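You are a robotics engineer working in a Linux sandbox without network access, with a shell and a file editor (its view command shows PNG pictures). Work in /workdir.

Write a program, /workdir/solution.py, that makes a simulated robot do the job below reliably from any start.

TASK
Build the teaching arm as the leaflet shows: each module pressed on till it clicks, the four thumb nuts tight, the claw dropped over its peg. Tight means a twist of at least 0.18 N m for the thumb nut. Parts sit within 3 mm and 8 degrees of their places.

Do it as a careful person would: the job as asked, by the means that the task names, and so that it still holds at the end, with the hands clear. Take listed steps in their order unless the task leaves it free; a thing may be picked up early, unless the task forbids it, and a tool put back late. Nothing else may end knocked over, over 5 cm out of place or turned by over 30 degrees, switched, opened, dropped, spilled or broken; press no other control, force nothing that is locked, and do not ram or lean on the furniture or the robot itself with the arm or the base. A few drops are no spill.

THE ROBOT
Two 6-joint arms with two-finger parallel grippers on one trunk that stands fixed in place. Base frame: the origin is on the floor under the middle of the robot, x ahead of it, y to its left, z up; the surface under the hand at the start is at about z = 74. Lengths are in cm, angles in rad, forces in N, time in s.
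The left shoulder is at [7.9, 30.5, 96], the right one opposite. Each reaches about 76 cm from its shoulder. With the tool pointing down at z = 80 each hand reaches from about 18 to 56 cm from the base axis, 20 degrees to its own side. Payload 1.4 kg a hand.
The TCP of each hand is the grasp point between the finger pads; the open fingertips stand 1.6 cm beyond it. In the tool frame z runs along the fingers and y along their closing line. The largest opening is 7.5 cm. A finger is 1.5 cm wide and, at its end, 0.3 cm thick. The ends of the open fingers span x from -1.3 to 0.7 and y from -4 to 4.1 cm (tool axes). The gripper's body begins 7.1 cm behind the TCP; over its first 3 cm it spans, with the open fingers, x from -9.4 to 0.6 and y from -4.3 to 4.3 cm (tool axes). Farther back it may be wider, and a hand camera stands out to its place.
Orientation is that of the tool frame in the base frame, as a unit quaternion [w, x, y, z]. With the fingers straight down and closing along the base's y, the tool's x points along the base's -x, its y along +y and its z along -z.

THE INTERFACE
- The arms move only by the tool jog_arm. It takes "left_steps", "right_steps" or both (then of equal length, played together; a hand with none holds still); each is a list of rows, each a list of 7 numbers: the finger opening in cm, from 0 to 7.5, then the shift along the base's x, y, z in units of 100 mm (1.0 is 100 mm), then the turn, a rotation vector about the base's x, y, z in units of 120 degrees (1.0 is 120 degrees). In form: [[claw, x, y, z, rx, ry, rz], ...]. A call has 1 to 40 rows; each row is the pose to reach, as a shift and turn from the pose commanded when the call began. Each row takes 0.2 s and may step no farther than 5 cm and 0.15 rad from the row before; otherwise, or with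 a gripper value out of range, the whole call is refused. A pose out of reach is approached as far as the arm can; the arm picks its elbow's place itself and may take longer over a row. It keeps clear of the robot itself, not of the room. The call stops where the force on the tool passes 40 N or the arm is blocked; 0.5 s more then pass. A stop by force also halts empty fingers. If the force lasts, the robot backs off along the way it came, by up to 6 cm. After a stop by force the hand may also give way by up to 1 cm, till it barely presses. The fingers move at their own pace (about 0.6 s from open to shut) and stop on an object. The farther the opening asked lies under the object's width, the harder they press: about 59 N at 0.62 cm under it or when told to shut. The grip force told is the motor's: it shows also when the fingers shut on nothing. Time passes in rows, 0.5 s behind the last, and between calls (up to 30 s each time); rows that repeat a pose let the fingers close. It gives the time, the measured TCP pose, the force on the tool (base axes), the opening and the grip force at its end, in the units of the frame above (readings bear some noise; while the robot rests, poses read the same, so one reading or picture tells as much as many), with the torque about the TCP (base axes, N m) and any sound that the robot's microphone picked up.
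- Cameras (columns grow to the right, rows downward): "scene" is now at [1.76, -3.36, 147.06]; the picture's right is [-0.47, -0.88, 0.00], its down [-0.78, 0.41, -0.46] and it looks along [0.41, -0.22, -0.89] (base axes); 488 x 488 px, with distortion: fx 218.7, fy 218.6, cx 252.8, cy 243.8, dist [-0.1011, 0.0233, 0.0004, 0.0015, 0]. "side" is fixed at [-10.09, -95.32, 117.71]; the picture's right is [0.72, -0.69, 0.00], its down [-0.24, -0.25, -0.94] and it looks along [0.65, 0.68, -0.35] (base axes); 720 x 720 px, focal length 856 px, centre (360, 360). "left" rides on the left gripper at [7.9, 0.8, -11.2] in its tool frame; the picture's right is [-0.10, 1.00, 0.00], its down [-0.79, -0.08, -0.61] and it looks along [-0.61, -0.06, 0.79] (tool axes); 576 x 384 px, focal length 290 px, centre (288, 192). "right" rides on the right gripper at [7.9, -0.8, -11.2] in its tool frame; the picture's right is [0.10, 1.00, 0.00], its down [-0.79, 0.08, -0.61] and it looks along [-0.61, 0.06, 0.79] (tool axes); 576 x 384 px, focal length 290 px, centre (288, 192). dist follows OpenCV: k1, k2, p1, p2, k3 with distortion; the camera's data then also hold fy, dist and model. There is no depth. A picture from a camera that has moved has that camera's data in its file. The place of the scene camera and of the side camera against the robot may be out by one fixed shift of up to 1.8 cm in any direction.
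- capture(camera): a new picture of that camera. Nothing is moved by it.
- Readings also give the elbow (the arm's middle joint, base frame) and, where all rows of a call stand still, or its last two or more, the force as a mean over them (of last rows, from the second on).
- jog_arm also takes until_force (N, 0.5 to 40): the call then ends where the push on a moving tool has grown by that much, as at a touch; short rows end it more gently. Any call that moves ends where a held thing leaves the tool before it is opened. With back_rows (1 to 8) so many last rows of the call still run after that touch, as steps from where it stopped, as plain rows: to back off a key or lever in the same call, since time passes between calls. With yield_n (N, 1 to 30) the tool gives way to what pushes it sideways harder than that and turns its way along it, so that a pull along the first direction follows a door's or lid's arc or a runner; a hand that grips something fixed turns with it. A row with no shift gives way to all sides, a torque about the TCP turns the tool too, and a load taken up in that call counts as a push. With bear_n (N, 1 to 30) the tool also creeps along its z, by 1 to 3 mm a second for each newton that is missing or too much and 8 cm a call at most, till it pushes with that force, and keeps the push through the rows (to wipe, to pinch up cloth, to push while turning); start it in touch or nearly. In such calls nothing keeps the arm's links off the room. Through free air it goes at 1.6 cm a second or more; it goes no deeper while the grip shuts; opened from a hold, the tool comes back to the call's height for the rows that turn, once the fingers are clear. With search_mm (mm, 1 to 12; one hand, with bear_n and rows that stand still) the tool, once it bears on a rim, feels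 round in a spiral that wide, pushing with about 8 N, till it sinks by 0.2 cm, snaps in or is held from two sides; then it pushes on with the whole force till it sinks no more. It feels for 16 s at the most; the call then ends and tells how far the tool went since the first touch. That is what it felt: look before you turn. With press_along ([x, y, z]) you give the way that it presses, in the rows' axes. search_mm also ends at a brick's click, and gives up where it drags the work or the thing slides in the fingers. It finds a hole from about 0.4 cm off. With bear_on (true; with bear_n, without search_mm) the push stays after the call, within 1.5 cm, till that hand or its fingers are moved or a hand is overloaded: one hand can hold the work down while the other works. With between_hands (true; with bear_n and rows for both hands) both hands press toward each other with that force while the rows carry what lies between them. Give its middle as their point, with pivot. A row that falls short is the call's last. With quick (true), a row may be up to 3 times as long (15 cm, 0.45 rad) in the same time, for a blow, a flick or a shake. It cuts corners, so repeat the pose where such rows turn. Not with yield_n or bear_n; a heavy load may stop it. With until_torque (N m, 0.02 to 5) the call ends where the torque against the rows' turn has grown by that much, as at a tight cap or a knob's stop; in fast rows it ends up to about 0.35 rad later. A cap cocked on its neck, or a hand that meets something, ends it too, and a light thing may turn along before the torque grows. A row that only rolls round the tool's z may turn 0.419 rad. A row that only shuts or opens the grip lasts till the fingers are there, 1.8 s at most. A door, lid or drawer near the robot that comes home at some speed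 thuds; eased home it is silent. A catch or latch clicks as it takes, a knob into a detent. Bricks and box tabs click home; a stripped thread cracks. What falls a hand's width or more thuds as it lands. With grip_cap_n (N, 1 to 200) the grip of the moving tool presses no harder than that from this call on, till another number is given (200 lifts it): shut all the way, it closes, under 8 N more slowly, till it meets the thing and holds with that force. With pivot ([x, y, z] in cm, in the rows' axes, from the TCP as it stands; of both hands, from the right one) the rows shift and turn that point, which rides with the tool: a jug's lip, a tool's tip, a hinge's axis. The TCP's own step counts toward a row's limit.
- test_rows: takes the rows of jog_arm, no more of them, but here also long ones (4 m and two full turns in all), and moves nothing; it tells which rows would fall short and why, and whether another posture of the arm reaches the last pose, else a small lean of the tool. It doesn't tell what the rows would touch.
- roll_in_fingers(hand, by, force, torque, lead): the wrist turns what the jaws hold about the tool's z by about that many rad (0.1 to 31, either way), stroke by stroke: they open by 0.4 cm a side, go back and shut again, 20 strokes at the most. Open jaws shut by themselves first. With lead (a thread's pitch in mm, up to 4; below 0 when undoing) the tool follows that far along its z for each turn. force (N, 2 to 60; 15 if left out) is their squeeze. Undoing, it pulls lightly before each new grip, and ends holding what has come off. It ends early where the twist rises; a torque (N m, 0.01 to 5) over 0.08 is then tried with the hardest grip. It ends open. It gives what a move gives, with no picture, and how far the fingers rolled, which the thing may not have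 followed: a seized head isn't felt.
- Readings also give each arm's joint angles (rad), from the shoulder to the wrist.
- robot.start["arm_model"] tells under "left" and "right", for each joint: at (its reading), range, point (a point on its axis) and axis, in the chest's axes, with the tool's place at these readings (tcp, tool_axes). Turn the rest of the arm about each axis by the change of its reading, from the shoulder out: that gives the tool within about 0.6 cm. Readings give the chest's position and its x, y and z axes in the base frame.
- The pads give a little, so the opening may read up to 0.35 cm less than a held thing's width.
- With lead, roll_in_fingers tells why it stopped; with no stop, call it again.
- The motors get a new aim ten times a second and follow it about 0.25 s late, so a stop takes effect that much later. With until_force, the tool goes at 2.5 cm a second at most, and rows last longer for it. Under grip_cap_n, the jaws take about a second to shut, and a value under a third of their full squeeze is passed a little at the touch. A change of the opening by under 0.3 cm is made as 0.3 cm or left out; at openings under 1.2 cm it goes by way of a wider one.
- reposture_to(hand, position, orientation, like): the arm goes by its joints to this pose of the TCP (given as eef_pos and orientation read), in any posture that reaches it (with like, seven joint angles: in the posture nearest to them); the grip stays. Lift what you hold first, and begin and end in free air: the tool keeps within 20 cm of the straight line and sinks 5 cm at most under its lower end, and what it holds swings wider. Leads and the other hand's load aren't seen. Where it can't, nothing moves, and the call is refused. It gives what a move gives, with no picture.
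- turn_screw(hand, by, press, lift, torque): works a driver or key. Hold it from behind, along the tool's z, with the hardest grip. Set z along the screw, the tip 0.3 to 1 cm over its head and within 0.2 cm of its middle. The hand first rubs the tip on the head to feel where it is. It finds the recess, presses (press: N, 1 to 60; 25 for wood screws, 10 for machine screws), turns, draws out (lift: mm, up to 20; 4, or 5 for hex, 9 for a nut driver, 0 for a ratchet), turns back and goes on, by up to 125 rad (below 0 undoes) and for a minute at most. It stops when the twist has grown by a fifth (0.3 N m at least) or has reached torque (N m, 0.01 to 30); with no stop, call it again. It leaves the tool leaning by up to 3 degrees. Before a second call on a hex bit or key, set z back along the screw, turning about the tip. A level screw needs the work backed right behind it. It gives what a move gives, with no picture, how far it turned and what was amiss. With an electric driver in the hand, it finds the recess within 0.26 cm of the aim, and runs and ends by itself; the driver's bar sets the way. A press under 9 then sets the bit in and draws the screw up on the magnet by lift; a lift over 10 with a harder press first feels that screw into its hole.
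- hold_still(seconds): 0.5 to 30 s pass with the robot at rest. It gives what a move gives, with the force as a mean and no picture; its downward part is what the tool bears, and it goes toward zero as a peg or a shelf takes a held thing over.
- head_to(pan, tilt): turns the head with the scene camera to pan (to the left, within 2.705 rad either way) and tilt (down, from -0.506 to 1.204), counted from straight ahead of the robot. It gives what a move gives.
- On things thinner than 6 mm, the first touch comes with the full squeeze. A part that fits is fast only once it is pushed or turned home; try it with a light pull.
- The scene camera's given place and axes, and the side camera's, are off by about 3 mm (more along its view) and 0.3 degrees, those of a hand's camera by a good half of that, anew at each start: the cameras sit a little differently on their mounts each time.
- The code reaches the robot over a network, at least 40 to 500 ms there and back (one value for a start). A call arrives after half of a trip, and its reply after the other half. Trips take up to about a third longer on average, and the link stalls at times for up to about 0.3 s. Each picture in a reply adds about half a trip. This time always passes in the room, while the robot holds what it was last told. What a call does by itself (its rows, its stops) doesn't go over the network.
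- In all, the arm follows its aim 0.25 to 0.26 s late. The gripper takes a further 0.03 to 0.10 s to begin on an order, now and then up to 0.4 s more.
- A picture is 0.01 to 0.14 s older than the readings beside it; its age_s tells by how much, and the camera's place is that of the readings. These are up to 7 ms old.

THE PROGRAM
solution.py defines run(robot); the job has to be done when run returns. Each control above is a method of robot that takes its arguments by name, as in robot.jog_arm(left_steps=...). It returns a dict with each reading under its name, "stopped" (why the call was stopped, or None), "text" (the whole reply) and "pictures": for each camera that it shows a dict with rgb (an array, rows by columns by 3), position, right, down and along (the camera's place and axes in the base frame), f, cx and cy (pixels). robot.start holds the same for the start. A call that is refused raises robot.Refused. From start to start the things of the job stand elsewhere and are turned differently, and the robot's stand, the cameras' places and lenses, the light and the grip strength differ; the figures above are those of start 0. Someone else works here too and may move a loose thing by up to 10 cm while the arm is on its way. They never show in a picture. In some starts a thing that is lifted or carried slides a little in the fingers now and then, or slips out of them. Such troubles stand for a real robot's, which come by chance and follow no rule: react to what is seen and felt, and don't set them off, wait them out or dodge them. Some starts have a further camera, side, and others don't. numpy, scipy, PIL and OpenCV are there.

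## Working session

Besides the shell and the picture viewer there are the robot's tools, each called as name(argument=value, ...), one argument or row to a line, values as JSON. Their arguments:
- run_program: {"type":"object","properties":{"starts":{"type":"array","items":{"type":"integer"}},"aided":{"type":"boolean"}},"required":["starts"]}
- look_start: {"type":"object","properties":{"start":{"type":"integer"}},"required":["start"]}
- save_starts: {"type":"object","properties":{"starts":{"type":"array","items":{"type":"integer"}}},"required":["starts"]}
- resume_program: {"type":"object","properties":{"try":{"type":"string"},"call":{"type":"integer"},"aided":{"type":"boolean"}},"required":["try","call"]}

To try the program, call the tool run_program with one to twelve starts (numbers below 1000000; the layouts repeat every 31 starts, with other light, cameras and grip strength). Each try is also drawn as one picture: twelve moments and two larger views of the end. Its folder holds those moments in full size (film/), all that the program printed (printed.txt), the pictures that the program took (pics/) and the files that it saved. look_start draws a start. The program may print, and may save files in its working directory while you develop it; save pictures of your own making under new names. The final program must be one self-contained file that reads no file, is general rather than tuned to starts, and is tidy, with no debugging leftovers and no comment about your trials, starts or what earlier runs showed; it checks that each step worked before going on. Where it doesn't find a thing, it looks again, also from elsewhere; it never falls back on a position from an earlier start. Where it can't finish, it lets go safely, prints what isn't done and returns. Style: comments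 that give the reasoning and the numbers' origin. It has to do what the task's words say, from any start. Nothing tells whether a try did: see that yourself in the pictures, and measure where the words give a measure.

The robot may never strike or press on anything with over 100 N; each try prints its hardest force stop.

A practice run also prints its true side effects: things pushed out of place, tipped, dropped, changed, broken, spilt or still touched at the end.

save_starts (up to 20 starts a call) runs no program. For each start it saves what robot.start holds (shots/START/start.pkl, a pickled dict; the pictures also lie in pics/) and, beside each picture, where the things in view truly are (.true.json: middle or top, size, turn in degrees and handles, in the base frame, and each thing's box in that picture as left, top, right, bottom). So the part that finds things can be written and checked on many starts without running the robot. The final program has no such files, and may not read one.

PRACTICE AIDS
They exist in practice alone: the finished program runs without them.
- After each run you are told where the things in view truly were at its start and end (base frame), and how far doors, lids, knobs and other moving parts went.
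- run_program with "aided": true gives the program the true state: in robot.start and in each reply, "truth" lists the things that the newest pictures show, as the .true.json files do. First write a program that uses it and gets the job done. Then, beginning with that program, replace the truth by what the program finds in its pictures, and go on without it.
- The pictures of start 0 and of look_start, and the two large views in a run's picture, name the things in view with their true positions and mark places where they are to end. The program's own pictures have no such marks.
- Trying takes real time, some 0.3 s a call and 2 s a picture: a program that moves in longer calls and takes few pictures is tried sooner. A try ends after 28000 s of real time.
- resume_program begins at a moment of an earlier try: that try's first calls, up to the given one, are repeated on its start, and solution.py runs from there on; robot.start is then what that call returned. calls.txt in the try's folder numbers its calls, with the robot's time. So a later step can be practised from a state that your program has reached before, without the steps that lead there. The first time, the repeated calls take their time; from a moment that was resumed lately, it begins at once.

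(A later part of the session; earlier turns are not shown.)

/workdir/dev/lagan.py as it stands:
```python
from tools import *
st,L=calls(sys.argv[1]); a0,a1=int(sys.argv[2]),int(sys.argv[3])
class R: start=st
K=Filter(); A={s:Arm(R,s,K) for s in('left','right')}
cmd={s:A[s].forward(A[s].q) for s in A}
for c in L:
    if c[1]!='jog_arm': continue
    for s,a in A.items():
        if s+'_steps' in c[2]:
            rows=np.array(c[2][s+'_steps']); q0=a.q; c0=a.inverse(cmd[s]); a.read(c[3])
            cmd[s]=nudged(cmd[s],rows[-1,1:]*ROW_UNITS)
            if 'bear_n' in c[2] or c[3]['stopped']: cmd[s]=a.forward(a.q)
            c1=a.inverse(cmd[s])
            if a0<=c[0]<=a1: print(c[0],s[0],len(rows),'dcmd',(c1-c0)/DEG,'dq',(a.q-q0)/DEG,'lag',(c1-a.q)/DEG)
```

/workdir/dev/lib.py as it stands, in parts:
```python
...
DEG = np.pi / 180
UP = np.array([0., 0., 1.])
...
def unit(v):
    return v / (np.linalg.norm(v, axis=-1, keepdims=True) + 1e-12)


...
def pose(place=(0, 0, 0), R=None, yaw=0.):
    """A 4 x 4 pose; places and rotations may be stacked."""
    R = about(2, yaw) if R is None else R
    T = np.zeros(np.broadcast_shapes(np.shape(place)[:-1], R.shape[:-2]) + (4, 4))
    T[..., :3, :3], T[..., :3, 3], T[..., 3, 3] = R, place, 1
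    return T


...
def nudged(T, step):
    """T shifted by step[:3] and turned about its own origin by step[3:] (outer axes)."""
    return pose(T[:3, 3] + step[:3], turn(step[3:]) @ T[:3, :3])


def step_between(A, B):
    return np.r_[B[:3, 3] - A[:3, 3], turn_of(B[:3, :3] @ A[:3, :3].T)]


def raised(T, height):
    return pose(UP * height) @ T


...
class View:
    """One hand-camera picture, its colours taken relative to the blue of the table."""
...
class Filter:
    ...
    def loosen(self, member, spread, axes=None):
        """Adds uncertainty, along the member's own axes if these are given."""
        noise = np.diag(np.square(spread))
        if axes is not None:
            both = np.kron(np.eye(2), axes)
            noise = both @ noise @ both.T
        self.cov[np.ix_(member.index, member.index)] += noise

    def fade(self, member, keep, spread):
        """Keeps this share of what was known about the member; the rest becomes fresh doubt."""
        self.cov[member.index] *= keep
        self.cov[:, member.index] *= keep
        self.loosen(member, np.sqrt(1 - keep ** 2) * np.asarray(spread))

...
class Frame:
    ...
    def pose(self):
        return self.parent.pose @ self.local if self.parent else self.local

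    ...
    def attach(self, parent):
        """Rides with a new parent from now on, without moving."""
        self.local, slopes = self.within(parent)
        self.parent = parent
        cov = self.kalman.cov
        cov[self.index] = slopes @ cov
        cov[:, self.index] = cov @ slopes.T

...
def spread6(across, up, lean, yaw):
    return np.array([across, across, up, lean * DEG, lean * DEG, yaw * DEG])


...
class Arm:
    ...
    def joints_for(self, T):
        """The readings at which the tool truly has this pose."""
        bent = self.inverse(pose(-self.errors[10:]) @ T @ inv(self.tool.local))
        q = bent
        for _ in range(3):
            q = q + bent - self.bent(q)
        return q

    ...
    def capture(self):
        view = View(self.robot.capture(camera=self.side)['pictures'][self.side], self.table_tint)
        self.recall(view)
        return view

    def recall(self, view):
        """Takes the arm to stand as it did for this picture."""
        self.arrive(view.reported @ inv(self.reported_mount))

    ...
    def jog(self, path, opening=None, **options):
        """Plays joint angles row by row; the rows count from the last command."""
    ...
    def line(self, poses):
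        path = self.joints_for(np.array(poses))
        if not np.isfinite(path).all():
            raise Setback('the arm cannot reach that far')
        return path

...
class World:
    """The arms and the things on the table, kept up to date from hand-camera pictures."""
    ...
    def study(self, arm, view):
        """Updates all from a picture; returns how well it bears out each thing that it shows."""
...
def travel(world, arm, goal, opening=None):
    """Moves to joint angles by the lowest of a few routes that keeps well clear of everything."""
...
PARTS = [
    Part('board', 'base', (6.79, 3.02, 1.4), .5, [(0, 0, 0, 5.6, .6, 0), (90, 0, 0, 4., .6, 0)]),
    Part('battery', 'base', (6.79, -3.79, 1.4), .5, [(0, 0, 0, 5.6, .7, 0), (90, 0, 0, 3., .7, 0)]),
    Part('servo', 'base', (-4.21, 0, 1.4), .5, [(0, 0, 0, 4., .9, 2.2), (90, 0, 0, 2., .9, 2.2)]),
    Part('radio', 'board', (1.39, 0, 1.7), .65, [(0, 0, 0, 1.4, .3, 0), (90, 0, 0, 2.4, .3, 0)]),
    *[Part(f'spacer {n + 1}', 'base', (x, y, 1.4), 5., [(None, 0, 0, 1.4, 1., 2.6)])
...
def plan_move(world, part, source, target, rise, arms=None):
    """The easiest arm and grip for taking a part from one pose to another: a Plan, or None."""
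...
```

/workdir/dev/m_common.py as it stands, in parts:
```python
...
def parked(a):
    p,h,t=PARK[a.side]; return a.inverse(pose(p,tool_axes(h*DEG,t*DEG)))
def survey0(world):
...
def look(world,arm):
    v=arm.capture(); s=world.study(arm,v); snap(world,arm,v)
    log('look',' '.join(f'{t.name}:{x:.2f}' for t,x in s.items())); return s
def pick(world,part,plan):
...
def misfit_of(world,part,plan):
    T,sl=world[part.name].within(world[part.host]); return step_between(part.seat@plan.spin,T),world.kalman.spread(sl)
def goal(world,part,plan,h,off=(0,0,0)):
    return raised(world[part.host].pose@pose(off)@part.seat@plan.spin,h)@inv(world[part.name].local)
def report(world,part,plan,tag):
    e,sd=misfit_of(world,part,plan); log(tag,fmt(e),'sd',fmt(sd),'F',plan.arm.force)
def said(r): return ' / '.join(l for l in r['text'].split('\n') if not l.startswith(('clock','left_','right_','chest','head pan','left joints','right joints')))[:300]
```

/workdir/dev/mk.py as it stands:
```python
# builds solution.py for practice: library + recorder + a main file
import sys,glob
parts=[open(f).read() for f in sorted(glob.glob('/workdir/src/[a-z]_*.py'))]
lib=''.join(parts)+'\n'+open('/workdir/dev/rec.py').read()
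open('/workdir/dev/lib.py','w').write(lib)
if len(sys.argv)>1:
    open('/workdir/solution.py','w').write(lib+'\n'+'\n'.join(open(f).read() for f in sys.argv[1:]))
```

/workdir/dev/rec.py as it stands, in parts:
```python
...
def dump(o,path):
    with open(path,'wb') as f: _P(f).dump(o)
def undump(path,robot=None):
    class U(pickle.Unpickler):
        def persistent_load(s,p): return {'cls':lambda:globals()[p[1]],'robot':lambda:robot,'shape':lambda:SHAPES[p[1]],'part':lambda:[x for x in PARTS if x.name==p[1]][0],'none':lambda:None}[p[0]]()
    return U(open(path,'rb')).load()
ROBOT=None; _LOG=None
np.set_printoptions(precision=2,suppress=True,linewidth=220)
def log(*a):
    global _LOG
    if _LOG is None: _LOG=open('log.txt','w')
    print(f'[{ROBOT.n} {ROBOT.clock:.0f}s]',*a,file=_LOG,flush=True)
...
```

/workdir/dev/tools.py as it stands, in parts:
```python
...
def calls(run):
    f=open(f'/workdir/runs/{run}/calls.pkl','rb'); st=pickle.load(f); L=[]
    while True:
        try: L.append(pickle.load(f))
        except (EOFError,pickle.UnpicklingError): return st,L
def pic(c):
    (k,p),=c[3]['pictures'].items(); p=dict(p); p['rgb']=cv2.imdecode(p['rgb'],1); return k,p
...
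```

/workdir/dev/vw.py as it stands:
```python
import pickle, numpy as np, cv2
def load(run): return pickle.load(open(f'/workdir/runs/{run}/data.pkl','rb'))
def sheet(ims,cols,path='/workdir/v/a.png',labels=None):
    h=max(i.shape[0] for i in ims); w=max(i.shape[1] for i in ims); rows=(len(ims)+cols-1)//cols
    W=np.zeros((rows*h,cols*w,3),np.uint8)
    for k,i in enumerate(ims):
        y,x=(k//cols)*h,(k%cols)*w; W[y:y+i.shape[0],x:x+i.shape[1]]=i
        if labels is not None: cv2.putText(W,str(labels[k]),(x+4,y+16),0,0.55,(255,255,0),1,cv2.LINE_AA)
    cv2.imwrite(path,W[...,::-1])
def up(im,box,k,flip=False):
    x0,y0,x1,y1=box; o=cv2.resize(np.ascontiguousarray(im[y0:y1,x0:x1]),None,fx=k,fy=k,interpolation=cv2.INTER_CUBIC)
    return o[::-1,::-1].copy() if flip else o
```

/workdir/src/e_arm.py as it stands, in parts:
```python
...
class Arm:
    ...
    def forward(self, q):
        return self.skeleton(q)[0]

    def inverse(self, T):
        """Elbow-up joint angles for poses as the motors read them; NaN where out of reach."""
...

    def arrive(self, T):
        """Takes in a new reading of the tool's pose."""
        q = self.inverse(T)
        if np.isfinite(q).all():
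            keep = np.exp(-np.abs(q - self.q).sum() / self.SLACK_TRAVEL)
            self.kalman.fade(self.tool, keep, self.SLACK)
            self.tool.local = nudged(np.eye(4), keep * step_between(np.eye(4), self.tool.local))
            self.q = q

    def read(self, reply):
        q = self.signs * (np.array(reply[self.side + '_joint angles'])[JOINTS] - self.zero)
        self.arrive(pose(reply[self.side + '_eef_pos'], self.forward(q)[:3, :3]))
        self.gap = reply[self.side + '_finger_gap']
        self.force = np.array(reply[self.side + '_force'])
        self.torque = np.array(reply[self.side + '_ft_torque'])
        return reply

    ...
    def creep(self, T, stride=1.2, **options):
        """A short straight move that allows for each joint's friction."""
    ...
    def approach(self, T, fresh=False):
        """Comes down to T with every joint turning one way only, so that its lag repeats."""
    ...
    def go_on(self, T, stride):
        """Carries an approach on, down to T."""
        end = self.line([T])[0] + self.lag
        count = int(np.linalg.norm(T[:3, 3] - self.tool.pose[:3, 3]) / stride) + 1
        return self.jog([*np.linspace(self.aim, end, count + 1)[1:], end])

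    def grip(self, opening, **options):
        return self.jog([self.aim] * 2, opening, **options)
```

```bash
cd /workdir/dev; sed -i "s/'lag',(c1-a.q)\/DEG)/'lag',(c1-a.q)\/DEG,'xyz',(cmd[s]-a.forward(a.q))[:3,3],'F',a.force)/; s/'dcmd',(c1-c0)\/DEG,//" lagan.py; python lagan.py 012_start5 27 72;  python lagan.py 012_start14 37 72
```

```text
27 l 29 dq [ 0.36 -0.51  0.4  -0.18  0.41  0.48] lag [-0.36 -0.42  0.48 -0.42  0.29 -0.1 ] xyz [ 0.08 -0.25 -0.03] F [3.8 1.6 1.7]
28 r 18 dq [ 32.43  22.97  13.   -47.95  -1.19  -1.2 ] lag [-0.23 -0.08 -0.11 -0.09 -0.61 -0.82] xyz [ 0.15 -0.02  0.11] F [0.2 1.2 2.5]
30 r 9 dq [-0.37  2.44  1.84 -4.33 -0.43 -0.77] lag [-0.1   0.28 -0.01 -0.3  -0.64 -0.57] xyz [ 0.05  0.08 -0.16] F [-0.6  0.3  1.7]
32 r 5 dq [-0.06  3.52  1.22 -4.51 -0.38  0.05] lag [-0.1   0.39 -0.09 -0.36 -0.46 -0.49] xyz [ 0.09  0.04 -0.19] F [-1.5  0.3  1.9]
33 r 2 dq [ 0.04  0.18 -0.17 -0.01 -0.14 -0.07] lag [-0.15  0.2   0.08 -0.36 -0.32 -0.42] xyz [ 0.03 -0.03 -0.14] F [-4.7  0.2  1.6]
35 r 5 dq [-0.03 -6.11 -2.99  9.16 -0.01 -0.03] lag [-0.11 -0.18 -0.23  0.35 -0.31 -0.39] xyz [ 0.05 -0.01  0.19] F [ 0.4  0.4 -3.1]
37 r 9 dq [ 12.43  34.1  -63.66  28.36   6.95  23.43] lag [ 0.04  0.59 -0.27  0.24  0.39  0.63] xyz [-0.09 -0.06 -0.41] F [-7.9 -3.1 -0.5]
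39 r 10 dq [-0.04  2.8   3.32 -4.12  0.05  0.76] lag [ 0.01  0.53 -0.49 -0.64  0.05 -0.21] xyz [ 0.34  0.09 -0.2 ] F [-1.  -0.1  3.4]
41 r 10 dq [ 0.19  0.37 -1.3  -0.33  0.54  0.07] lag [-0.08  0.08  0.43 -0.61 -0.15 -0.12] xyz [ 0.03 -0.03 -0.25] F [-2.  -1.   1.9]
42 r 10 dq [-0.09 -0.1   0.7   0.14  0.12  0.37] lag [-0.03 -0.03  0.16 -0.72 -0.35 -0.44] xyz [ 0.19  0.11 -0.02] F [3.7 1.6 0.6]
43 r 10 dq [ 0.01 -0.14  0.08 -0.06 -0.23 -0.22] lag [-0.03  0.01  0.13 -0.68 -0.21 -0.31] xyz [ 0.2   0.08 -0.04] F [-0.9 -1.1  1. ]
44 r 5 dq [ 0.05 -0.1   0.62 -0.75 -0.02  0.06] lag [-0.09  0.29  0.19 -0.76 -0.28 -0.39] xyz [ 0.13  0.01 -0.32] F [4.5 1.9 6.6]
46 r 10 dq [-0.01 -0.19 -0.28  0.7   0.23 -0.12] lag [ 0.02  0.23 -0.22 -0.49 -0.24 -0.27] xyz [ 0.21  0.15 -0.07] F [ 4.3  2.5 -0.1]
48 r 6 dq [-0.03  0.37 -0.17 -0.32 -0.12 -0.03] lag [-0.06  0.11  0.43 -1.13 -0.47 -0.29] xyz [ 0.19  0.13 -0.25] F [5.4 2.3 4.7]
50 r 10 dq [ 0.02 -0.28 -0.31  0.42  0.01  0.02] lag [ 0.03  0.26 -0.14 -0.43 -0.21 -0.32] xyz [ 0.14  0.11 -0.14] F [-4.7 -1.7  1.3]
52 r 10 dq [-0.03  0.09 -0.41  0.32 -0.15  0.19] lag [-0.04  0.25  0.36 -0.8  -0.31 -0.47] xyz [ 0.07  0.04 -0.36] F [-1.2  0.5  1.8]
53 r 10 dq [ 0.03  0.22 -0.02  0.19 -0.03 -0.08] lag [-0.07  0.11  0.44 -1.02 -0.31 -0.44] xyz [ 0.16  0.05 -0.27] F [-0.8 -0.1  0.3]
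54 r 7 dq [-0.16  0.28  0.48 -0.7  -0.32 -0.16] lag [ 0.05  0.15  0.65 -1.32 -0.01 -0.33] xyz [ 0.16  0.08 -0.38] F [-0.8 -0.5  0.7]
56 r 2 dq [ 0.04  0.32 -0.16 -0.04  0.13 -0.02] lag [ 0.11  0.    0.83 -1.5   0.11 -0.34] xyz [ 0.18  0.11 -0.33] F [5.  2.2 4.8]
57 r 2 dq [ 0.07 -0.07  0.33 -0.32 -0.01 -0.04] lag [ 0.03  0.27  0.7  -1.57  0.12 -0.3 ] xyz [ 0.22  0.05 -0.5 ] F [-0.9  0.9  7.2]
37 r 12 dq [ 18.53  30.1  -57.79  27.48   2.03   5.98] lag [-0.06  0.28 -0.12  0.21  0.5   0.56] xyz [ 0.01 -0.19 -0.21] F [-5.9 -3.9 -0.5]
39 r 10 dq [-0.09  2.32  3.28 -4.18  0.1   0.77] lag [-0.1   0.26 -0.05 -0.51 -0.15 -0.37] xyz [ 0.16  0.01 -0.19] F [1.  1.9 1.5]
41 r 10 dq [-0.09 -0.37  0.37 -0.45  0.41  0.02] lag [-0.06  0.4  -0.21 -0.54 -0.28 -0.45] xyz [ 0.17  0.09 -0.23] F [-4.6 -2.8  0.7]
42 r 10 dq [ 0.01  0.04  0.15 -0.42  0.   -0.1 ] lag [-0.06  0.44 -0.45 -0.14 -0.35 -0.39] xyz [ 0.1   0.09 -0.18] F [1.3 1.9 1.5]
43 r 10 dq [ 0.04  0.44 -1.28  1.05 -0.02  0.05] lag [-0.09  0.04  0.72 -1.06 -0.36 -0.43] xyz [ 0.07  0.03 -0.33] F [-2.2 -1.   1.7]
44 r 10 dq [-0.06 -0.48  1.23 -0.97 -0.15  0.05] lag [-0.03  0.45 -0.27 -0.26 -0.27 -0.51] xyz [ 0.07  0.06 -0.26] F [-8.6 -5.9  0.5]
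45 r 7 dq [-0.03  0.27  0.09 -0.36 -0.12 -0.14] lag [ 0.02  0.54  0.08 -0.61 -0.13 -0.39] xyz [ 0.02  0.04 -0.5 ] F [3.5 2.3 7.6]
47 r 10 dq [ 0.07  0.35 -1.35  1.41  0.19 -0.17] lag [-0.02 -0.02  0.66 -1.04 -0.23 -0.31] xyz [ 0.08  0.08 -0.25] F [-4.9 -2.6 -0.1]
49 r 6 dq [ 0.01 -0.05  1.45 -1.46 -0.05  0.01] lag [-0.11  0.16  0.28 -0.92 -0.36 -0.25] xyz [ 0.17  0.08 -0.23] F [4.4 4.2 4.9]
51 r 2 dq [ 0.01 -0.16  0.42 -0.4  -0.04 -0.1 ] lag [-0.03  0.48 -0.05 -0.75 -0.11 -0.21] xyz [ 0.16  0.09 -0.37] F [-8.7 -5.7  3.7]
52 r 2 dq [ 0.    0.39 -0.61  0.4   0.    0.  ] lag [-0.04  0.28  0.76 -1.54 -0.11 -0.21] xyz [ 0.15  0.08 -0.54] F [-9.4 -5.6  6.7]
```

```bash
cd /workdir/dev; ls ../runs/012_start5; cat > m_e3.py <<'EOF'
@guarded
def run(robot):
    world,part,plan=undump('/workdir/runs/012_start5/h36.pkl',robot); arm=plan.arm
    G=lambda h: goal(world,part,plan,h)
    travel(world,arm,arm.joints_for(G(part.depth+3.))); look(world,arm)
    dump((world,part,plan),'s.pkl')
    heights = np.array([1.5, 1.5, 1.1, .75, .45, .25, .1, 0, 0,0]); T=G(1.6)
    path = arm.line([raised(T, h) for h in heights])+np.outer(np.maximum(heights - .25, 0) / 1.25, arm.WIND_UP)
    for k in range(12):
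        arm.jog(path); arm.capture()
    for k in range(8):
        arm.jog(arm.line([raised(T,-.1*(k+1))]*2)); arm.capture()
    for k in range(4):
        robot.hold_still(seconds=2); arm.capture()
EOF
python mk.py m_common.py m_e3.py; sed -n 30,38p ../runs/012_start5/calls.txt | cut -c1-100
```

```text
calls.pkl
calls.txt
film
film.png
h36.pkl
log.txt
ov
pics
printed.txt
solution.py
w26.pkl
30 52.5 s jog_arm
31 52.6 s capture
32 54.5 s jog_arm
33 55.7 s jog_arm
34 55.8 s capture
35 57.8 s jog_arm
36 57.9 s capture
37 60.7 s jog_arm
38 60.9 s capture
```

resume_program(
  try="012_start5",
  call=36,
)

```text
start 5: the program ran to its end; ended at 118 s after 50 calls; force stops 0; side effects: ta board is still touched; picture: runs/013_start5/film.png
truly, at the start (base frame, cm): arm base middle [54.3, -6.5, 77.2], turned -89.0 degrees; battery pack middle [37.7, -21.3, 74.9], turned -112.0 degrees; spacer middle [50.7, 35.0, 76.7], turned -116.0 degrees; spacer middle [48.6, 30.5, 76.7], turned -116.0 degrees; spacer middle [46.4, 25.9, 76.7], turned -116.0 degrees; spacer middle [44.2, 21.4, 76.7], turned -116.0 degrees; deck plate middle [61.1, 13.4, 75.7], turned -93.0 degrees; claw middle [60.6, -37.6, 75.1], turned -90.0 degrees; control board middle [44.3, -25.8, 75.2], turned -77.0 degrees; radio module middle [34.0, -39.0, 75.0], turned -122.0 degrees; base servo middle [39.7, 12.0, 76.6], turned -47.0 degrees; thumb nut middle [45.7, 37.4, 75.4], turned -116.0 degrees; thumb nut middle [43.5, 32.9, 75.4], turned -116.0 degrees; thumb nut middle [41.3, 28.4, 75.4], turned -116.0 degrees; thumb nut middle [39.2, 23.9, 75.4], turned -116.0 degrees; turret disc middle [54.7, -25.3, 75.1], turned -95.0 degrees
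truly, at the end (base frame, cm): arm base middle [54.3, -6.5, 77.2], turned -89.0 degrees; battery pack middle [37.7, -21.3, 74.9], turned -112.0 degrees; spacer middle [50.7, 35.0, 76.7], turned -116.0 degrees; spacer middle [48.6, 30.5, 76.7], turned -116.0 degrees; spacer middle [46.4, 25.9, 76.7], turned -116.0 degrees; spacer middle [44.2, 21.4, 76.7], turned -116.0 degrees; deck plate middle [61.1, 13.4, 75.7], turned -93.0 degrees; claw middle [60.6, -37.6, 75.1], turned -90.0 degrees; control board middle [57.2, -13.4, 77.5], turned -90.0 degrees; radio module middle [34.0, -39.0, 75.0], turned -122.0 degrees; base servo middle [39.7, 12.0, 76.6], turned -47.0 degrees; thumb nut middle [45.7, 37.4, 75.4], turned -116.0 degrees; thumb nut middle [43.5, 32.9, 75.4], turned -116.0 degrees; thumb nut middle [41.3, 28.4, 75.4], turned -116.0 degrees; thumb nut middle [39.2, 23.9, 75.4], turned -116.0 degrees; turret disc middle [54.7, -25.3, 75.1], turned -95.0 degrees
```

```bash
cd /workdir/dev; cat > an4.py <<'EOF'
from tools import *
st,L=calls('013_start5'); world,part,plan=undump('/workdir/runs/013_start5/s.pkl'); arm=plan.arm; K=world.kalman
E=[]; cmd=np.eye(4)
for c,n in zip(L[2:],L[3:]):
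    if n[1]!='capture': continue
    w,_,pl=undump('/workdir/runs/013_start5/s.pkl'); a=pl.arm
    v=View(pic(n)[1],a.table_tint); a.recall(v); rd=a.tool.pose.copy()
    w.kalman.loosen(a.tool,[.3]*3+[1*DEG]*3); w.study(a,v); seen=a.tool.pose
    if not E: T0=rd
    E.append(np.r_[step_between(T0,rd),step_between(T0,seen)]*np.tile([10]*3+[1/DEG]*3,2)); print(c[0],c[1][:4],E[-1][:6],E[-1][6:]-E[-1][:6],c[3]['right_eef_pos'],c[3]['right_force'])
E=np.array(E[:12]); print('read',E[:,:6].std(0),'seen',E[:,6:].std(0),'diff',(E[:,:6]-E[:,6:]).std(0))
EOF
python an4.py
```

```text
3 jog_ [0. 0. 0. 0. 0. 0.] [-0.02  0.18  0.12 -0.14 -0.05 -0.05] [56.57, -12.95, 79.93] [-7.6, -2.8, 0.3]
5 jog_ [ 1.06 -0.29 -3.61 -0.13 -0.06  0.02] [-0.41  0.23 -0.59 -0.25  0.04 -0.08] [56.65, -13.0, 79.57] [5.1, 1.7, 0.2]
7 jog_ [ 0.53  0.78  0.47 -0.14  0.01  0.06] [ 0.2  -0.78  0.19 -0.19 -0.08 -0.18] [56.62, -12.9, 79.97] [-4.5, -2.0, 1.0]
9 jog_ [ 0.78  0.19 -0.84 -0.11 -0.04 -0.02] [-0.43  0.79 -0.29 -0.21 -0.01  0.  ] [56.63, -12.96, 79.85] [1.6, 0.8, 0.1]
11 jog_ [ 2.3   1.34  0.67  0.06 -0.44 -0.06] [-0.1   0.41  0.18 -0.2  -0.07 -0.04] [56.8, -12.86, 80.0] [-5.4, -0.7, 0.5]
13 jog_ [ 0.19  0.17  1.07 -0.11 -0.1  -0.14] [-0.23  0.9  -0.41 -0.22 -0.05  0.05] [56.61, -12.98, 80.03] [2.3, 2.0, 1.8]
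15 jog_ [ 0.2  -0.04 -0.13 -0.06 -0.28 -0.08] [-0.01  0.87  0.11 -0.2  -0.1   0.01] [56.63, -12.96, 79.95] [-2.0, -0.6, 1.5]
17 jog_ [ 0.63  0.42  0.38 -0.06 -0.28 -0.08] [ 0.26  0.63  0.19 -0.19 -0.09 -0.03] [56.67, -12.91, 79.95] [-3.7, -1.2, 2.0]
19 jog_ [ 1.27  0.47  1.52 -0.1  -0.13 -0.14] [-0.49  1.    0.33 -0.16 -0.09  0.06] [56.66, -12.92, 80.09] [-1.8, -0.5, 1.9]
21 jog_ [-0.07  0.33 -2.1  -0.17 -0.01 -0.11] [-0.45  0.75 -0.32 -0.22 -0.02  0.02] [56.55, -12.95, 79.72] [0.0, 0.4, 0.5]
23 jog_ [ 1.32 -0.87 -0.15 -0.11 -0.21 -0.21] [-0.27  0.86 -0.31 -0.23 -0.07  0.01] [56.71, -13.06, 79.91] [1.7, 1.6, 0.5]
25 jog_ [ 1.17 -0.72  1.87 -0.03 -0.1  -0.09] [-0.25  0.87  0.37 -0.24 -0.07  0.01] [56.68, -13.04, 80.15] [-4.7, -2.5, 1.6]
27 jog_ [ 1.27 -0.14  0.49 -0.02 -0.17 -0.05] [-0.16  0.3   0.21 -0.21 -0.09 -0.04] [56.66, -12.97, 79.98] [0.7, -0.2, 2.9]
29 jog_ [ 1.7  -0.39  0.27  0.03 -0.27 -0.06] [ 0.    0.71  0.28 -0.22 -0.11 -0.03] [56.74, -12.97, 79.95] [-0.8, -0.2, 1.5]
31 jog_ [ 1.39 -0.26 -1.85  0.   -0.21 -0.07] [-0.37  0.36  0.07 -0.22 -0.05 -0.02] [56.69, -13.0, 79.73] [0.8, -0.7, 1.1]
33 jog_ [ 1.39 -0.35 -2.53  0.01 -0.22 -0.07] [-0.12  0.51  0.47 -0.23 -0.1  -0.03] [56.72, -13.01, 79.68] [-2.9, -1.5, 1.3]
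35 jog_ [ 1.27 -0.34 -2.65  0.01 -0.2  -0.07] [-0.06  0.46  0.42 -0.24 -0.08 -0.03] [56.71, -13.03, 79.67] [-3.4, 0.0, 0.8]
37 jog_ [ 1.95 -0.48 -3.85  0.02 -0.26 -0.09] [-0.29  0.7   0.48 -0.2  -0.09 -0.  ] [56.75, -13.01, 79.54] [-0.9, -0.1, 1.9]
39 jog_ [ 0.89 -0.35 -6.33 -0.01 -0.1  -0.06] [-0.3   0.22 -0.09 -0.24 -0.08 -0.03] [56.64, -13.01, 79.26] [0.8, 0.2, 1.4]
41 jog_ [ 0.2  -0.48 -7.4  -0.03 -0.06 -0.01] [ 0.12  0.25  0.17 -0.25 -0.09 -0.09] [56.63, -12.97, 79.21] [1.1, -0.2, 0.2]
43 hold [ 0.21 -0.46 -7.69 -0.02 -0.07 -0.01] [ 0.11  0.21  0.11 -0.25 -0.07 -0.08] [56.62, -13.01, 79.18] [0.7, -0.6, 1.3]
45 hold [ 0.06 -0.47 -7.94 -0.03 -0.04 -0.  ] [ 0.11  0.16  0.09 -0.25 -0.07 -0.09] [56.6, -13.01, 79.15] [0.3, 1.1, -0.4]
47 hold [ 0.04 -0.29 -7.89 -0.03 -0.01 -0.02] [ 0.03 -0.06 -0.2  -0.25 -0.04 -0.07] [56.59, -13.01, 79.13] [-0.7, -0.5, 0.3]
49 hold [ 0.01 -0.29 -8.12 -0.03  0.01 -0.01] [-0.   -0.11 -0.18 -0.25 -0.04 -0.08] [56.58, -13.02, 79.11] [-0.4, 0.2, 1.1]
read [0.66 0.58 1.47 0.06 0.13 0.07] seen [0.66 0.6  1.71 0.08 0.16 0.04] diff [0.24 0.48 0.31 0.03 0.04 0.06]
```

```bash
cd /workdir/dev
python - <<'EOF'
p='/workdir/src/e_arm.py'; s=open(p).read()
old=s[s.index("    def arrive(self"):s.index("    def read(")]
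new='''    def unsettle(self, keep):
        self.kalman.fade(self.tool, keep, self.SLACK)
        self.tool.local = nudged(np.eye(4), keep * step_between(np.eye(4), self.tool.local))

    def arrive(self, T):
        """Takes in a new reading of the tool's pose."""
        q = self.inverse(T)
        if np.isfinite(q).all():
            self.unsettle(.9 * np.exp(-np.abs(q - self.q).sum() / self.SLACK_TRAVEL))
            self.q = q

'''
s=s.replace(old,new)
open(p,'w').write(s)
EOF
cat > m_e1.py <<'EOF'
def place(world,part,plan):
    arm,thing=plan.arm,world[part.name]; K=world.kalman; host=world[part.host]
    G=lambda h: goal(world,part,plan,h)
    travel(world,arm,arm.joints_for(G(part.depth+2.7)))
    look(world,arm); report(world,part,plan,'hover')
    arm.approach(G(part.depth+.8),True); look(world,arm); report(world,part,plan,'first'); f0=arm.force[2]
    r=arm.go_on(G(part.depth-.25),.2)
    def shove(d,n):
        T=arm.forward(arm.aim); return arm.jog(arm.inverse(np.array([pose(d*min(k+1,n)/n)@T for k in range(n+1)])))
    for k in range(12):
        K.loosen(arm.tool,[.07,.07,.07,.2*DEG,.2*DEG,.2*DEG]);K.loosen(thing,[.005,.005,.005,.1*DEG,.3*DEG,.1*DEG]); look(world,arm); report(world,part,plan,' try %d'%k)
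        e=misfit_of(world,part,plan)[0]; push=arm.force[2]-1.3
        if e[2]<part.depth-.1: break
        if push<2: shove(-UP*.15,1); continue
        over=e[2]-part.depth
        ray=unit(thing.pose[:3,3]-arm.camera.pose[:3,3]); d=-(host.pose[:3,:3]@e[:3]+np.clip(over,-.06,.06)*ray/-ray[2])*[1,1,0]
        d=d+unit(d)*.2+UP*np.clip((push-4)/30,-.1,.2); log('   slide',d)
        shove(d,int(np.linalg.norm(d)/.07)+1)
    else: log('FAILED'); raise SystemExit
    log('ENTERED',k)
    arm.unsettle(0)
    rest=G(0.1); click=thing.kind not in('spacer','deck','claw','nut')
    r=arm.go_on(rest,.4); report(world,part,plan,'down'); log(said(r)); base=arm.aim.copy(); down=arm.line([raised(rest,-1)])[0]-arm.line([rest])[0]
    if click:
        for d in (.4,.6,.8,1.,1.2,1.4,1.6,1.8):
            r=arm.jog([base+d*down]*2); report(world,part,plan,'press %.2f'%d); log(said(r))
            if 'click' in r['text'] or arm.force[2]>30 or r['stopped']: break
        r=arm.jog([base+.05*down]*2); report(world,part,plan,'eased')
    K.loosen(arm.tool,[.1,.1,.1,.3*DEG,.3*DEG,.3*DEG]);K.loosen(thing,[.02,.01,.02,.3*DEG,1*DEG,.3*DEG]); look(world,arm); report(world,part,plan,'pressed seen')
    r=arm.grip(plan.release); log(said(r))
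    thing.attach(host); arm.held=None; K.loosen(thing,spread6(.05,.1,1,1)); arm.unsettle(0)
    arm.creep(raised(arm.tool.pose,3.)); look(world,arm); report(world,part,plan,'released')
def do(world,parts):
    last=None
    for part in parts:
        plan=plan_move(world,part,world[part.name].pose,world[part.host].pose@part.seat,part.depth+2.7)
        log('=====',part.name,plan.arm.side,plan.grip.heading/DEG,plan.grip.tilt/DEG,plan.opening,plan.release)
        for a in world.arms:
            if a is not plan.arm and abs(a.q-parked(a)).max()>.1: travel(world,a,parked(a))
        pick(world,part,plan); dump((world,part,plan),f'h{ROBOT.n}.pkl'); place(world,part,plan); dump(world,f'w{ROBOT.n}.pkl')
@guarded
def run(robot):
    world=World(robot); survey0(world); dump(world,f'w{robot.n}.pkl')
    do(world,PARTS[:9]+PARTS[13:])
EOF
sed -i 's/def log(\*a):/def log(*a):\n    if a==("",): return/' rec.py
python mk.py m_common.py m_e1.py
```

```text
(no output)
```

run_program(
  starts=[3,5,7,14],
)

```text
start 3: the program ran to its end; ended at 475 s after 305 calls; force stops 0; side effects: ta turret is still touched; picture: runs/014_start3/film.png
truly, at the start (base frame, cm): arm base middle [51.2, -6.2, 77.2], turned -93.0 degrees; battery pack middle [40.8, -25.5, 74.9], turned -50.0 degrees; spacer middle [50.9, 37.5, 76.7], turned -84.0 degrees; spacer middle [51.4, 32.6, 76.7], turned -84.0 degrees; spacer middle [51.9, 27.6, 76.7], turned -84.0 degrees; spacer middle [52.4, 22.6, 76.7], turned -84.0 degrees; deck plate middle [61.2, 15.5, 75.7], turned -91.0 degrees; claw middle [70.0, -38.2, 75.1], turned -61.0 degrees; control board middle [36.3, -35.5, 75.2], turned -69.0 degrees; radio module middle [42.8, -38.2, 75.0], turned -94.0 degrees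; base servo middle [48.3, 10.0, 76.6], turned -111.0 degrees; thumb nut middle [45.3, 37.0, 75.4], turned -84.0 degrees; thumb nut middle [45.8, 32.0, 75.4], turned -84.0 degrees; thumb nut middle [46.3, 27.0, 75.4], turned -84.0 degrees; thumb nut middle [46.8, 22.1, 75.4], turned -84.0 degrees; turret disc middle [54.2, -26.0, 75.1], turned -77.0 degrees
truly, at the end (base frame, cm): arm base middle [51.2, -6.2, 77.2], turned -93.0 degrees; battery pack middle [47.1, -12.8, 76.3], turned -93.0 degrees; spacer middle [47.6, -6.3, 77.3], turned -138.0 degrees; spacer middle [48.0, 2.7, 77.3], turned -123.0 degrees; spacer middle [54.8, -6.7, 77.3], turned -108.0 degrees; spacer middle [55.3, 2.3, 77.3], turned -107.0 degrees; deck plate middle [51.5, -2.0, 79.7], turned -93.0 degrees; claw middle [70.0, -38.2, 75.1], turned -61.0 degrees; control board middle [53.9, -13.1, 76.6], turned -93.0 degrees; radio module middle [53.8, -14.5, 78.1], turned -93.0 degrees; base servo middle [51.4, -2.0, 78.1], turned -93.0 degrees; thumb nut middle [45.4, 37.0, 75.4], turned -84.0 degrees; thumb nut middle [45.8, 32.0, 75.4], turned -84.0 degrees; thumb nut middle [46.3, 27.0, 75.4], turned -84.0 degrees; thumb nut middle [46.8, 22.1, 75.4], turned -84.0 degrees; turret disc middle [51.2, -1.9, 81.8], turned -121.0 degrees
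EXC SystemExit()

start 5: the program ran to its end; ended at 548 s after 384 calls; force stops 0; side effects: none; picture: runs/014_start5/film.png
truly, at the start (base frame, cm): arm base middle [54.3, -6.5, 77.2], turned -89.0 degrees; battery pack middle [37.7, -21.3, 74.9], turned -112.0 degrees; spacer middle [50.7, 35.0, 76.7], turned -116.0 degrees; spacer middle [48.6, 30.5, 76.7], turned -116.0 degrees; spacer middle [46.4, 25.9, 76.7], turned -116.0 degrees; spacer middle [44.2, 21.4, 76.7], turned -116.0 degrees; deck plate middle [61.1, 13.4, 75.7], turned -93.0 degrees; claw middle [60.6, -37.6, 75.1], turned -90.0 degrees; control board middle [44.3, -25.8, 75.2], turned -77.0 degrees; radio module middle [34.0, -39.0, 75.0], turned -122.0 degrees; base servo middle [39.7, 12.0, 76.6], turned -47.0 degrees; thumb nut middle [45.7, 37.4, 75.4], turned -116.0 degrees; thumb nut middle [43.5, 32.9, 75.4], turned -116.0 degrees; thumb nut middle [41.3, 28.4, 75.4], turned -116.0 degrees; thumb nut middle [39.2, 23.9, 75.4], turned -116.0 degrees; turret disc middle [54.7, -25.3, 75.1], turned -95.0 degrees
truly, at the end (base frame, cm): arm base middle [54.3, -6.5, 77.2], turned -89.0 degrees; battery pack middle [50.6, -13.4, 76.3], turned -89.0 degrees; spacer middle [50.7, -6.8, 77.3], turned -164.0 degrees; spacer middle [50.6, 2.2, 77.3], turned -149.0 degrees; spacer middle [57.9, -6.8, 77.3], turned -134.0 degrees; spacer middle [57.8, 2.3, 77.3], turned -134.0 degrees; deck plate middle [54.2, -2.2, 80.5], turned -89.0 degrees; claw middle [60.6, -37.6, 75.1], turned -90.0 degrees; control board middle [57.3, -13.2, 76.6], turned -90.0 degrees; radio module middle [57.4, -14.6, 78.1], turned -89.0 degrees; base servo middle [54.6, -2.1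, 78.6], turned -89.0 degrees; thumb nut middle [45.7, 37.3, 75.4], turned -116.0 degrees; thumb nut middle [43.6, 32.8, 75.4], turned -116.0 degrees; thumb nut middle [41.4, 28.3, 75.4], turned -116.0 degrees; thumb nut middle [39.2, 23.8, 75.4], turned -116.0 degrees; turret disc middle [54.3, -2.1, 82.0], turned -90.0 degrees
EXC Setback('the arm cannot reach that far')

start 7: the program ran to its end; ended at 407 s after 291 calls; force stops 0; side effects: ta turret is still touched; picture: runs/014_start7/film.png
truly, at the start (base frame, cm): arm base middle [48.5, -6.5, 77.2], turned -98.0 degrees; battery pack middle [41.5, -25.1, 74.9], turned -75.0 degrees; spacer middle [51.4, 33.4, 76.7], turned -90.0 degrees; spacer middle [51.3, 28.4, 76.7], turned -90.0 degrees; spacer middle [51.3, 23.4, 76.7], turned -90.0 degrees; spacer middle [51.3, 18.4, 76.7], turned -90.0 degrees; deck plate middle [60.7, 15.4, 75.7], turned -91.0 degrees; claw middle [74.5, -35.5, 75.1], turned -101.0 degrees; control board middle [46.4, -33.5, 75.2], turned -89.0 degrees; radio module middle [52.3, -40.0, 75.0], turned -103.0 degrees; base servo middle [47.9, 10.5, 76.6], turned -101.0 degrees; thumb nut middle [45.8, 33.5, 75.4], turned -90.0 degrees; thumb nut middle [45.7, 28.5, 75.4], turned -90.0 degrees; thumb nut middle [45.7, 23.5, 75.4], turned -90.0 degrees; thumb nut middle [45.7, 18.5, 75.4], turned -90.0 degrees; turret disc middle [55.5, -23.5, 75.1], turned -74.0 degrees
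truly, at the end (base frame, cm): arm base middle [48.5, -6.5, 77.2], turned -98.0 degrees; battery pack middle [43.8, -12.7, 76.3], turned -98.0 degrees; spacer middle [44.9, -6.3, 77.3], turned -131.0 degrees; spacer middle [46.2, 2.6, 77.3], turned -128.0 degrees; spacer middle [52.1, -7.3, 77.3], turned -113.0 degrees; spacer middle [53.3, 1.6, 77.3], turned -98.0 degrees; deck plate middle [49.1, -2.4, 79.9], turned -98.0 degrees; claw middle [74.5, -35.5, 75.1], turned -101.0 degrees; control board middle [50.5, -13.7, 76.6], turned -98.0 degrees; radio module middle [50.3, -15.1, 78.1], turned -98.0 degrees; base servo middle [49.1, -2.4, 78.1], turned -98.0 degrees; thumb nut middle [45.8, 33.5, 75.4], turned -90.0 degrees; thumb nut middle [45.8, 28.5, 75.4], turned -90.0 degrees; thumb nut middle [45.8, 23.5, 75.4], turned -90.0 degrees; thumb nut middle [45.7, 18.5, 75.4], turned -90.0 degrees; turret disc middle [48.5, -2.4, 81.8], turned -41.0 degrees
EXC SystemExit()

start 14: the program ran to its end; ended at 606 s after 454 calls; force stops 0; side effects: none; picture: runs/014_start14/film.png
truly, at the start (base frame, cm): arm base middle [50.3, 4.4, 77.2], turned -84.0 degrees; battery pack middle [40.2, -18.0, 74.9], turned -83.0 degrees; spacer middle [44.0, 46.3, 76.7], turned -84.0 degrees; spacer middle [44.5, 41.3, 76.7], turned -84.0 degrees; spacer middle [45.0, 36.3, 76.7], turned -84.0 degrees; spacer middle [45.5, 31.3, 76.7], turned -84.0 degrees; deck plate middle [57.9, 26.0, 75.7], turned -73.0 degrees; claw middle [72.1, -28.1, 75.1], turned -73.0 degrees; control board middle [48.4, -21.3, 75.2], turned -95.0 degrees; radio module middle [54.7, -21.3, 75.0], turned -86.0 degrees; base servo middle [37.8, 13.1, 76.6],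 turned -90.0 degrees; thumb nut middle [38.4, 45.7, 75.4], turned -84.0 degrees; thumb nut middle [38.9, 40.7, 75.4], turned -84.0 degrees; thumb nut middle [39.4, 35.7, 75.4], turned -84.0 degrees; thumb nut middle [40.0, 30.8, 75.4], turned -84.0 degrees; turret disc middle [50.3, -12.7, 75.1], turned -50.0 degrees
truly, at the end (base frame, cm): arm base middle [50.3, 4.4, 77.2], turned -84.0 degrees; battery pack middle [47.3, -2.8, 76.3], turned -84.0 degrees; spacer middle [46.8, 3.7, 77.3], turned -143.0 degrees; spacer middle [45.7, 12.6, 77.3], turned -113.0 degrees; spacer middle [53.9, 4.5, 77.3], turned -113.0 degrees; spacer middle [52.9, 13.5, 77.3], turned -98.0 degrees; deck plate middle [49.9, 8.6, 79.5], turned -84.0 degrees; claw middle [72.1, -28.1, 75.1], turned -73.0 degrees; control board middle [54.0, -2.1, 76.6], turned -83.0 degrees; radio module middle [54.2, -3.4, 78.1], turned -83.0 degrees; base servo middle [49.8, 8.5, 78.1], turned -83.0 degrees; thumb nut middle [38.5, 45.7, 75.4], turned -84.0 degrees; thumb nut middle [39.0, 40.7, 75.4], turned -84.0 degrees; thumb nut middle [39.5, 35.7, 75.4], turned -84.0 degrees; thumb nut middle [40.0, 30.7, 75.4], turned -84.0 degrees; turret disc middle [49.8, 8.5, 81.0], turned -82.0 degrees
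EXC AttributeError("'NoneType' object has no attribute 'arm'")
```

```bash
cd /workdir/dev; cat > brief.py <<'EOF'
import sys,re
run=sys.argv[1]; want=sys.argv[2:] 
out=''; on=False
for l in open(f'/workdir/runs/{run}/log.txt'):
    m=re.match(r'\[(\d+) (\d+)s\] +(.*)',l)
    if not m: continue
    t=m[3]
    if t.startswith('====='): on=not want or any(w in t for w in want); out+=f'\n{m[1]} '+t[6:]+': ' if on else ''
    if t.startswith('real'): out+='\n'+t
    if not on: continue
    g=re.match(r'(try \d+|press [\d.]+|released|first|down) \(([^|]*)\|([^)]*)\).*F \[(.*)\]',t)
    if g: out+=f"{g[1][0]}({g[2].replace('0.','.')} F{float(g[4].split()[2]):.0f}) " if g[1][0]!='p' else f"p{float(g[4].split()[2]):.0f} "
    elif 'sound' in t or 'click' in t or 'stop' in t: out+='<'+t[:60]+'> '
print(out)
EOF
python brief.py 014_start14; python brief.py 014_start5 servo deck disc shoulder; python brief.py 014_start3 deck disc;  python brief.py 014_start7 deck disc
```

```text
26 board right 90.0 20.0 7.5 7.0: f(-.16 -.01 1.36 F1) t(-.15 -.04 .54 F10) t(-.15 -.05 .52 F6) t(.03 -.06 .34 F1) d(-.11 -.15 .16 F3) p8 p10 p13 p17 p16 p18 p20 p21 r(-.01 -.09 .08 F-2) 
60 battery right 90.0 10.0 7.5 7.0: f(-.25 .21 1.30 F2) t(-.04 .01 .21 F1) d(-.03 .00 .15 F2) p8 p10 p13 p16 p16 p19 p23 p25 r(-.04 -.03 .16 F-2) 
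89 servo left 90.0 10.0 6.4 5.4: f(-.14 .12 1.28 F1) t(-.01 .03 .29 F1) d(.01 -.04 .12 F2) p6 p10 p13 p16 p17 p18 p22 p24 r(-.01 .01 .00 F-2) 
119 radio right 90.0 20.0 3.0 2.8: f(-.08 .11 1.34 F1) t(-.01 .01 .57 F3) t(-.01 .00 .50 F4) d(.06 .00 .25 F4) p6 p7 p9 p11 p14 p18 p18 p20 r(-.02 -.06 .08 F-3) 
151 spacer 1 left 75.0 14.999999999999998 3.8 2.8: f(-.04 .19 5.69 F0) t(-.19 .04 5.03 F10) t(-.18 .04 5.05 F4) t(-.16 .04 5.05 F8) t(.09 -.02 4.84 F2) d(-.05 .05 .21 F2) r(-.02 -.01 .19 F-3) 
178 spacer 2 left 90.0 20.0 3.8 2.8: f(-.21 .09 5.60 F2) t(-.27 .01 5.07 F6) t(-.13 .07 5.08 F4) t(.08 -.04 4.46 F1) d(-.01 .06 .15 F1) r(-.01 .13 .03 F-2) 
202 spacer 3 left 90.0 10.0 3.8 2.8: f(-.00 .05 5.65 F1) t(-.01 .04 4.77 F1) d(.11 -.07 .13 F2) r(-.02 -.03 .09 F-3) 
222 spacer 4 left 105.0 10.0 3.8 2.8: f(-.12 .16 5.57 F1) t(-.12 .11 5.01 F7) t(-.12 .11 5.03 F6) t(.05 -.06 4.79 F1) d(.01 .06 .19 F2) r(.07 .08 .03 F-2) 
246 deck left 90.0 10.0 4.6 3.6: f(-.11 -.20 1.89 F1) t(-.02 -.02 1.09 F0) d(-.00 .07 .10 F2) r(.03 .09 -.02 F-2) 
266 disc right 105.0 29.999999999999996 7.5 6.6: f(-.04 .10 1.55 F2) t(.03 -.01 .61 F2) d(.02 -.03 .24 F3) p7 p12 p15 p16 p17 p19 p21 p22 r(.01 -.10 .11 F-3) 
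296 shoulder right 90.0 35.0 6.6 5.6: f(-.06 .14 1.73 F1) t(.00 -.02 .75 F3) d(.01 -.08 .19 F4) p9 p12 p14 p15 p18 p19 p21 p21 r(-.01 -.12 .13 F-2) 
325 upper right 90.0 35.0 5.4 4.4: f(-.10 .15 1.71 F1) t(-.01 .05 .57 F-0) d(.00 .02 .24 F-0) p6 p8 p7 p11 p11 p14 p15 p17 r(-.02 .00 .15 F-2) 
354 elbow left 90.0 20.0 5.6 4.6: f(.06 .07 1.58 F0) t(.05 .03 .61 F-0) d(.08 .01 .14 F2) p4 p6 p8 p10 p10 p13 p14 p15 r(.17 .36 .30 F-3) 
384 forearm right 90.0 45.0 3.76 2.76: f(.03 .18 1.97 F2) t(-.00 .22 1.23 F2) t(.04 .14 .91 F-2) t(.02 .18 .95 F-0) t(.00 .39 .86 F5) t(-.01 .24 .93 F3) t(.02 -.26 .59 F1) d(-.11 .17 .78 F-1) p5 p8 p10 p10 p8 p8 p10 p10 r(-.11 .83 1.18 F-3) 
424 head left 90.0 45.0 5.1 4.1: f(.16 .37 1.66 F-0) t(-.03 .03 .49 F2) d(-.13 .06 .17 F1) p3 p6 p8 p11 p11 p13 p14 p16 r(.11 .29 .42 F-3) 
real 1461 cpu 63

87 servo right 90.0 20.0 6.4 5.4: f(.16 -.46 .60 F-2) t(.11 -.08 .50 F5) t(-.26 .53 .57 F0) t(-.26 .53 .54 F1) t(-.25 .52 .50 F7) t(-.25 .52 .51 F5) t(-.08 .23 .51 F4) t(.01 .02 .22 F-0) d(-.37 .44 .40 F2) p8 p11 p10 p14 p14 p16 p16 p22 r(-.26 .50 .55 F-3) 
256 deck left 90.0 20.0 4.6 3.6: f(.04 .23 2.20 F0) t(-.05 .08 1.18 F0) d(-.09 .05 .72 F9) r(-.01 .04 .98 F-2) 
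276 disc right 150.0 25.0 7.5 6.6: f(.03 .35 1.81 F1) t(.12 .22 .83 F6) t(.08 .22 .82 F6) t(.07 .21 .82 F6) t(-.32 -.01 .83 F4) t(-.24 -.04 .84 F3) t(-.27 -.04 .82 F5) t(-.24 -.05 .84 F5) t(-.24 -.07 .86 F4) t(-.21 -.10 .87 F4) t(.28 -.20 .66 F3) d(-.10 -.16 .44 F6) p13 p14 p16 p18 p21 p22 p25 p27 r(.00 .07 .73 F-2) 
324 shoulder right 90.0 25.0 6.6 5.6: f(.47 -.40 1.37 F1) t(-.02 .26 .80 F2) d(.05 .27 .67 F8) p14 p11 p15 p18 p20 p22 p25 p25 r(-.11 .54 1.04 F2) 
real 1287 cpu 72

244 deck left 90.0 14.999999999999998 4.6 3.6: f(-.16 -.11 1.79 F-1) t(-.04 .09 1.45 F0) t(.05 .13 1.30 F1) d(.04 .11 .40 F3) r(.08 .17 .33 F-2) 
266 disc right 165.0 14.999999999999998 7.5 6.6: f(.20 .26 1.53 F1) t(.35 -.03 .92 F5) t(-.36 .68 .93 F-0) t(-.37 .68 .93 F1) t(-.37 .68 .93 F5) t(-.37 .66 .96 F7) t(-.10 .20 .93 F4) t(.03 .02 .88 F4) t(.03 .01 .88 F3) t(.05 .00 .87 F5) t(.22 -.44 .86 F4) t(.37 -.78 .86 F5) t(.36 -.77 .88 F7) 
real 1075 cpu 56

232 deck left 90.0 14.999999999999998 4.6 3.6: f(.03 -.16 2.28 F-0) t(.10 -.01 1.34 F1) d(-.02 .02 .38 F6) r(.09 -.03 .41 F-2) 
252 disc right 165.0 14.999999999999998 7.5 6.6: f(.03 .21 1.53 F2) t(.11 .02 .82 F7) t(.10 .02 .81 F3) t(.10 .02 .82 F5) t(-.03 .05 .82 F6) t(-.04 .06 .82 F9) t(-.05 .05 .83 F8) t(-.05 .05 .83 F6) t(-.06 .05 .83 F5) t(-.07 .03 .83 F4) t(-.07 .02 .83 F5) t(-.05 -.14 .84 F4) t(.06 -.60 .82 F3) 
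real 934 cpu 54
```

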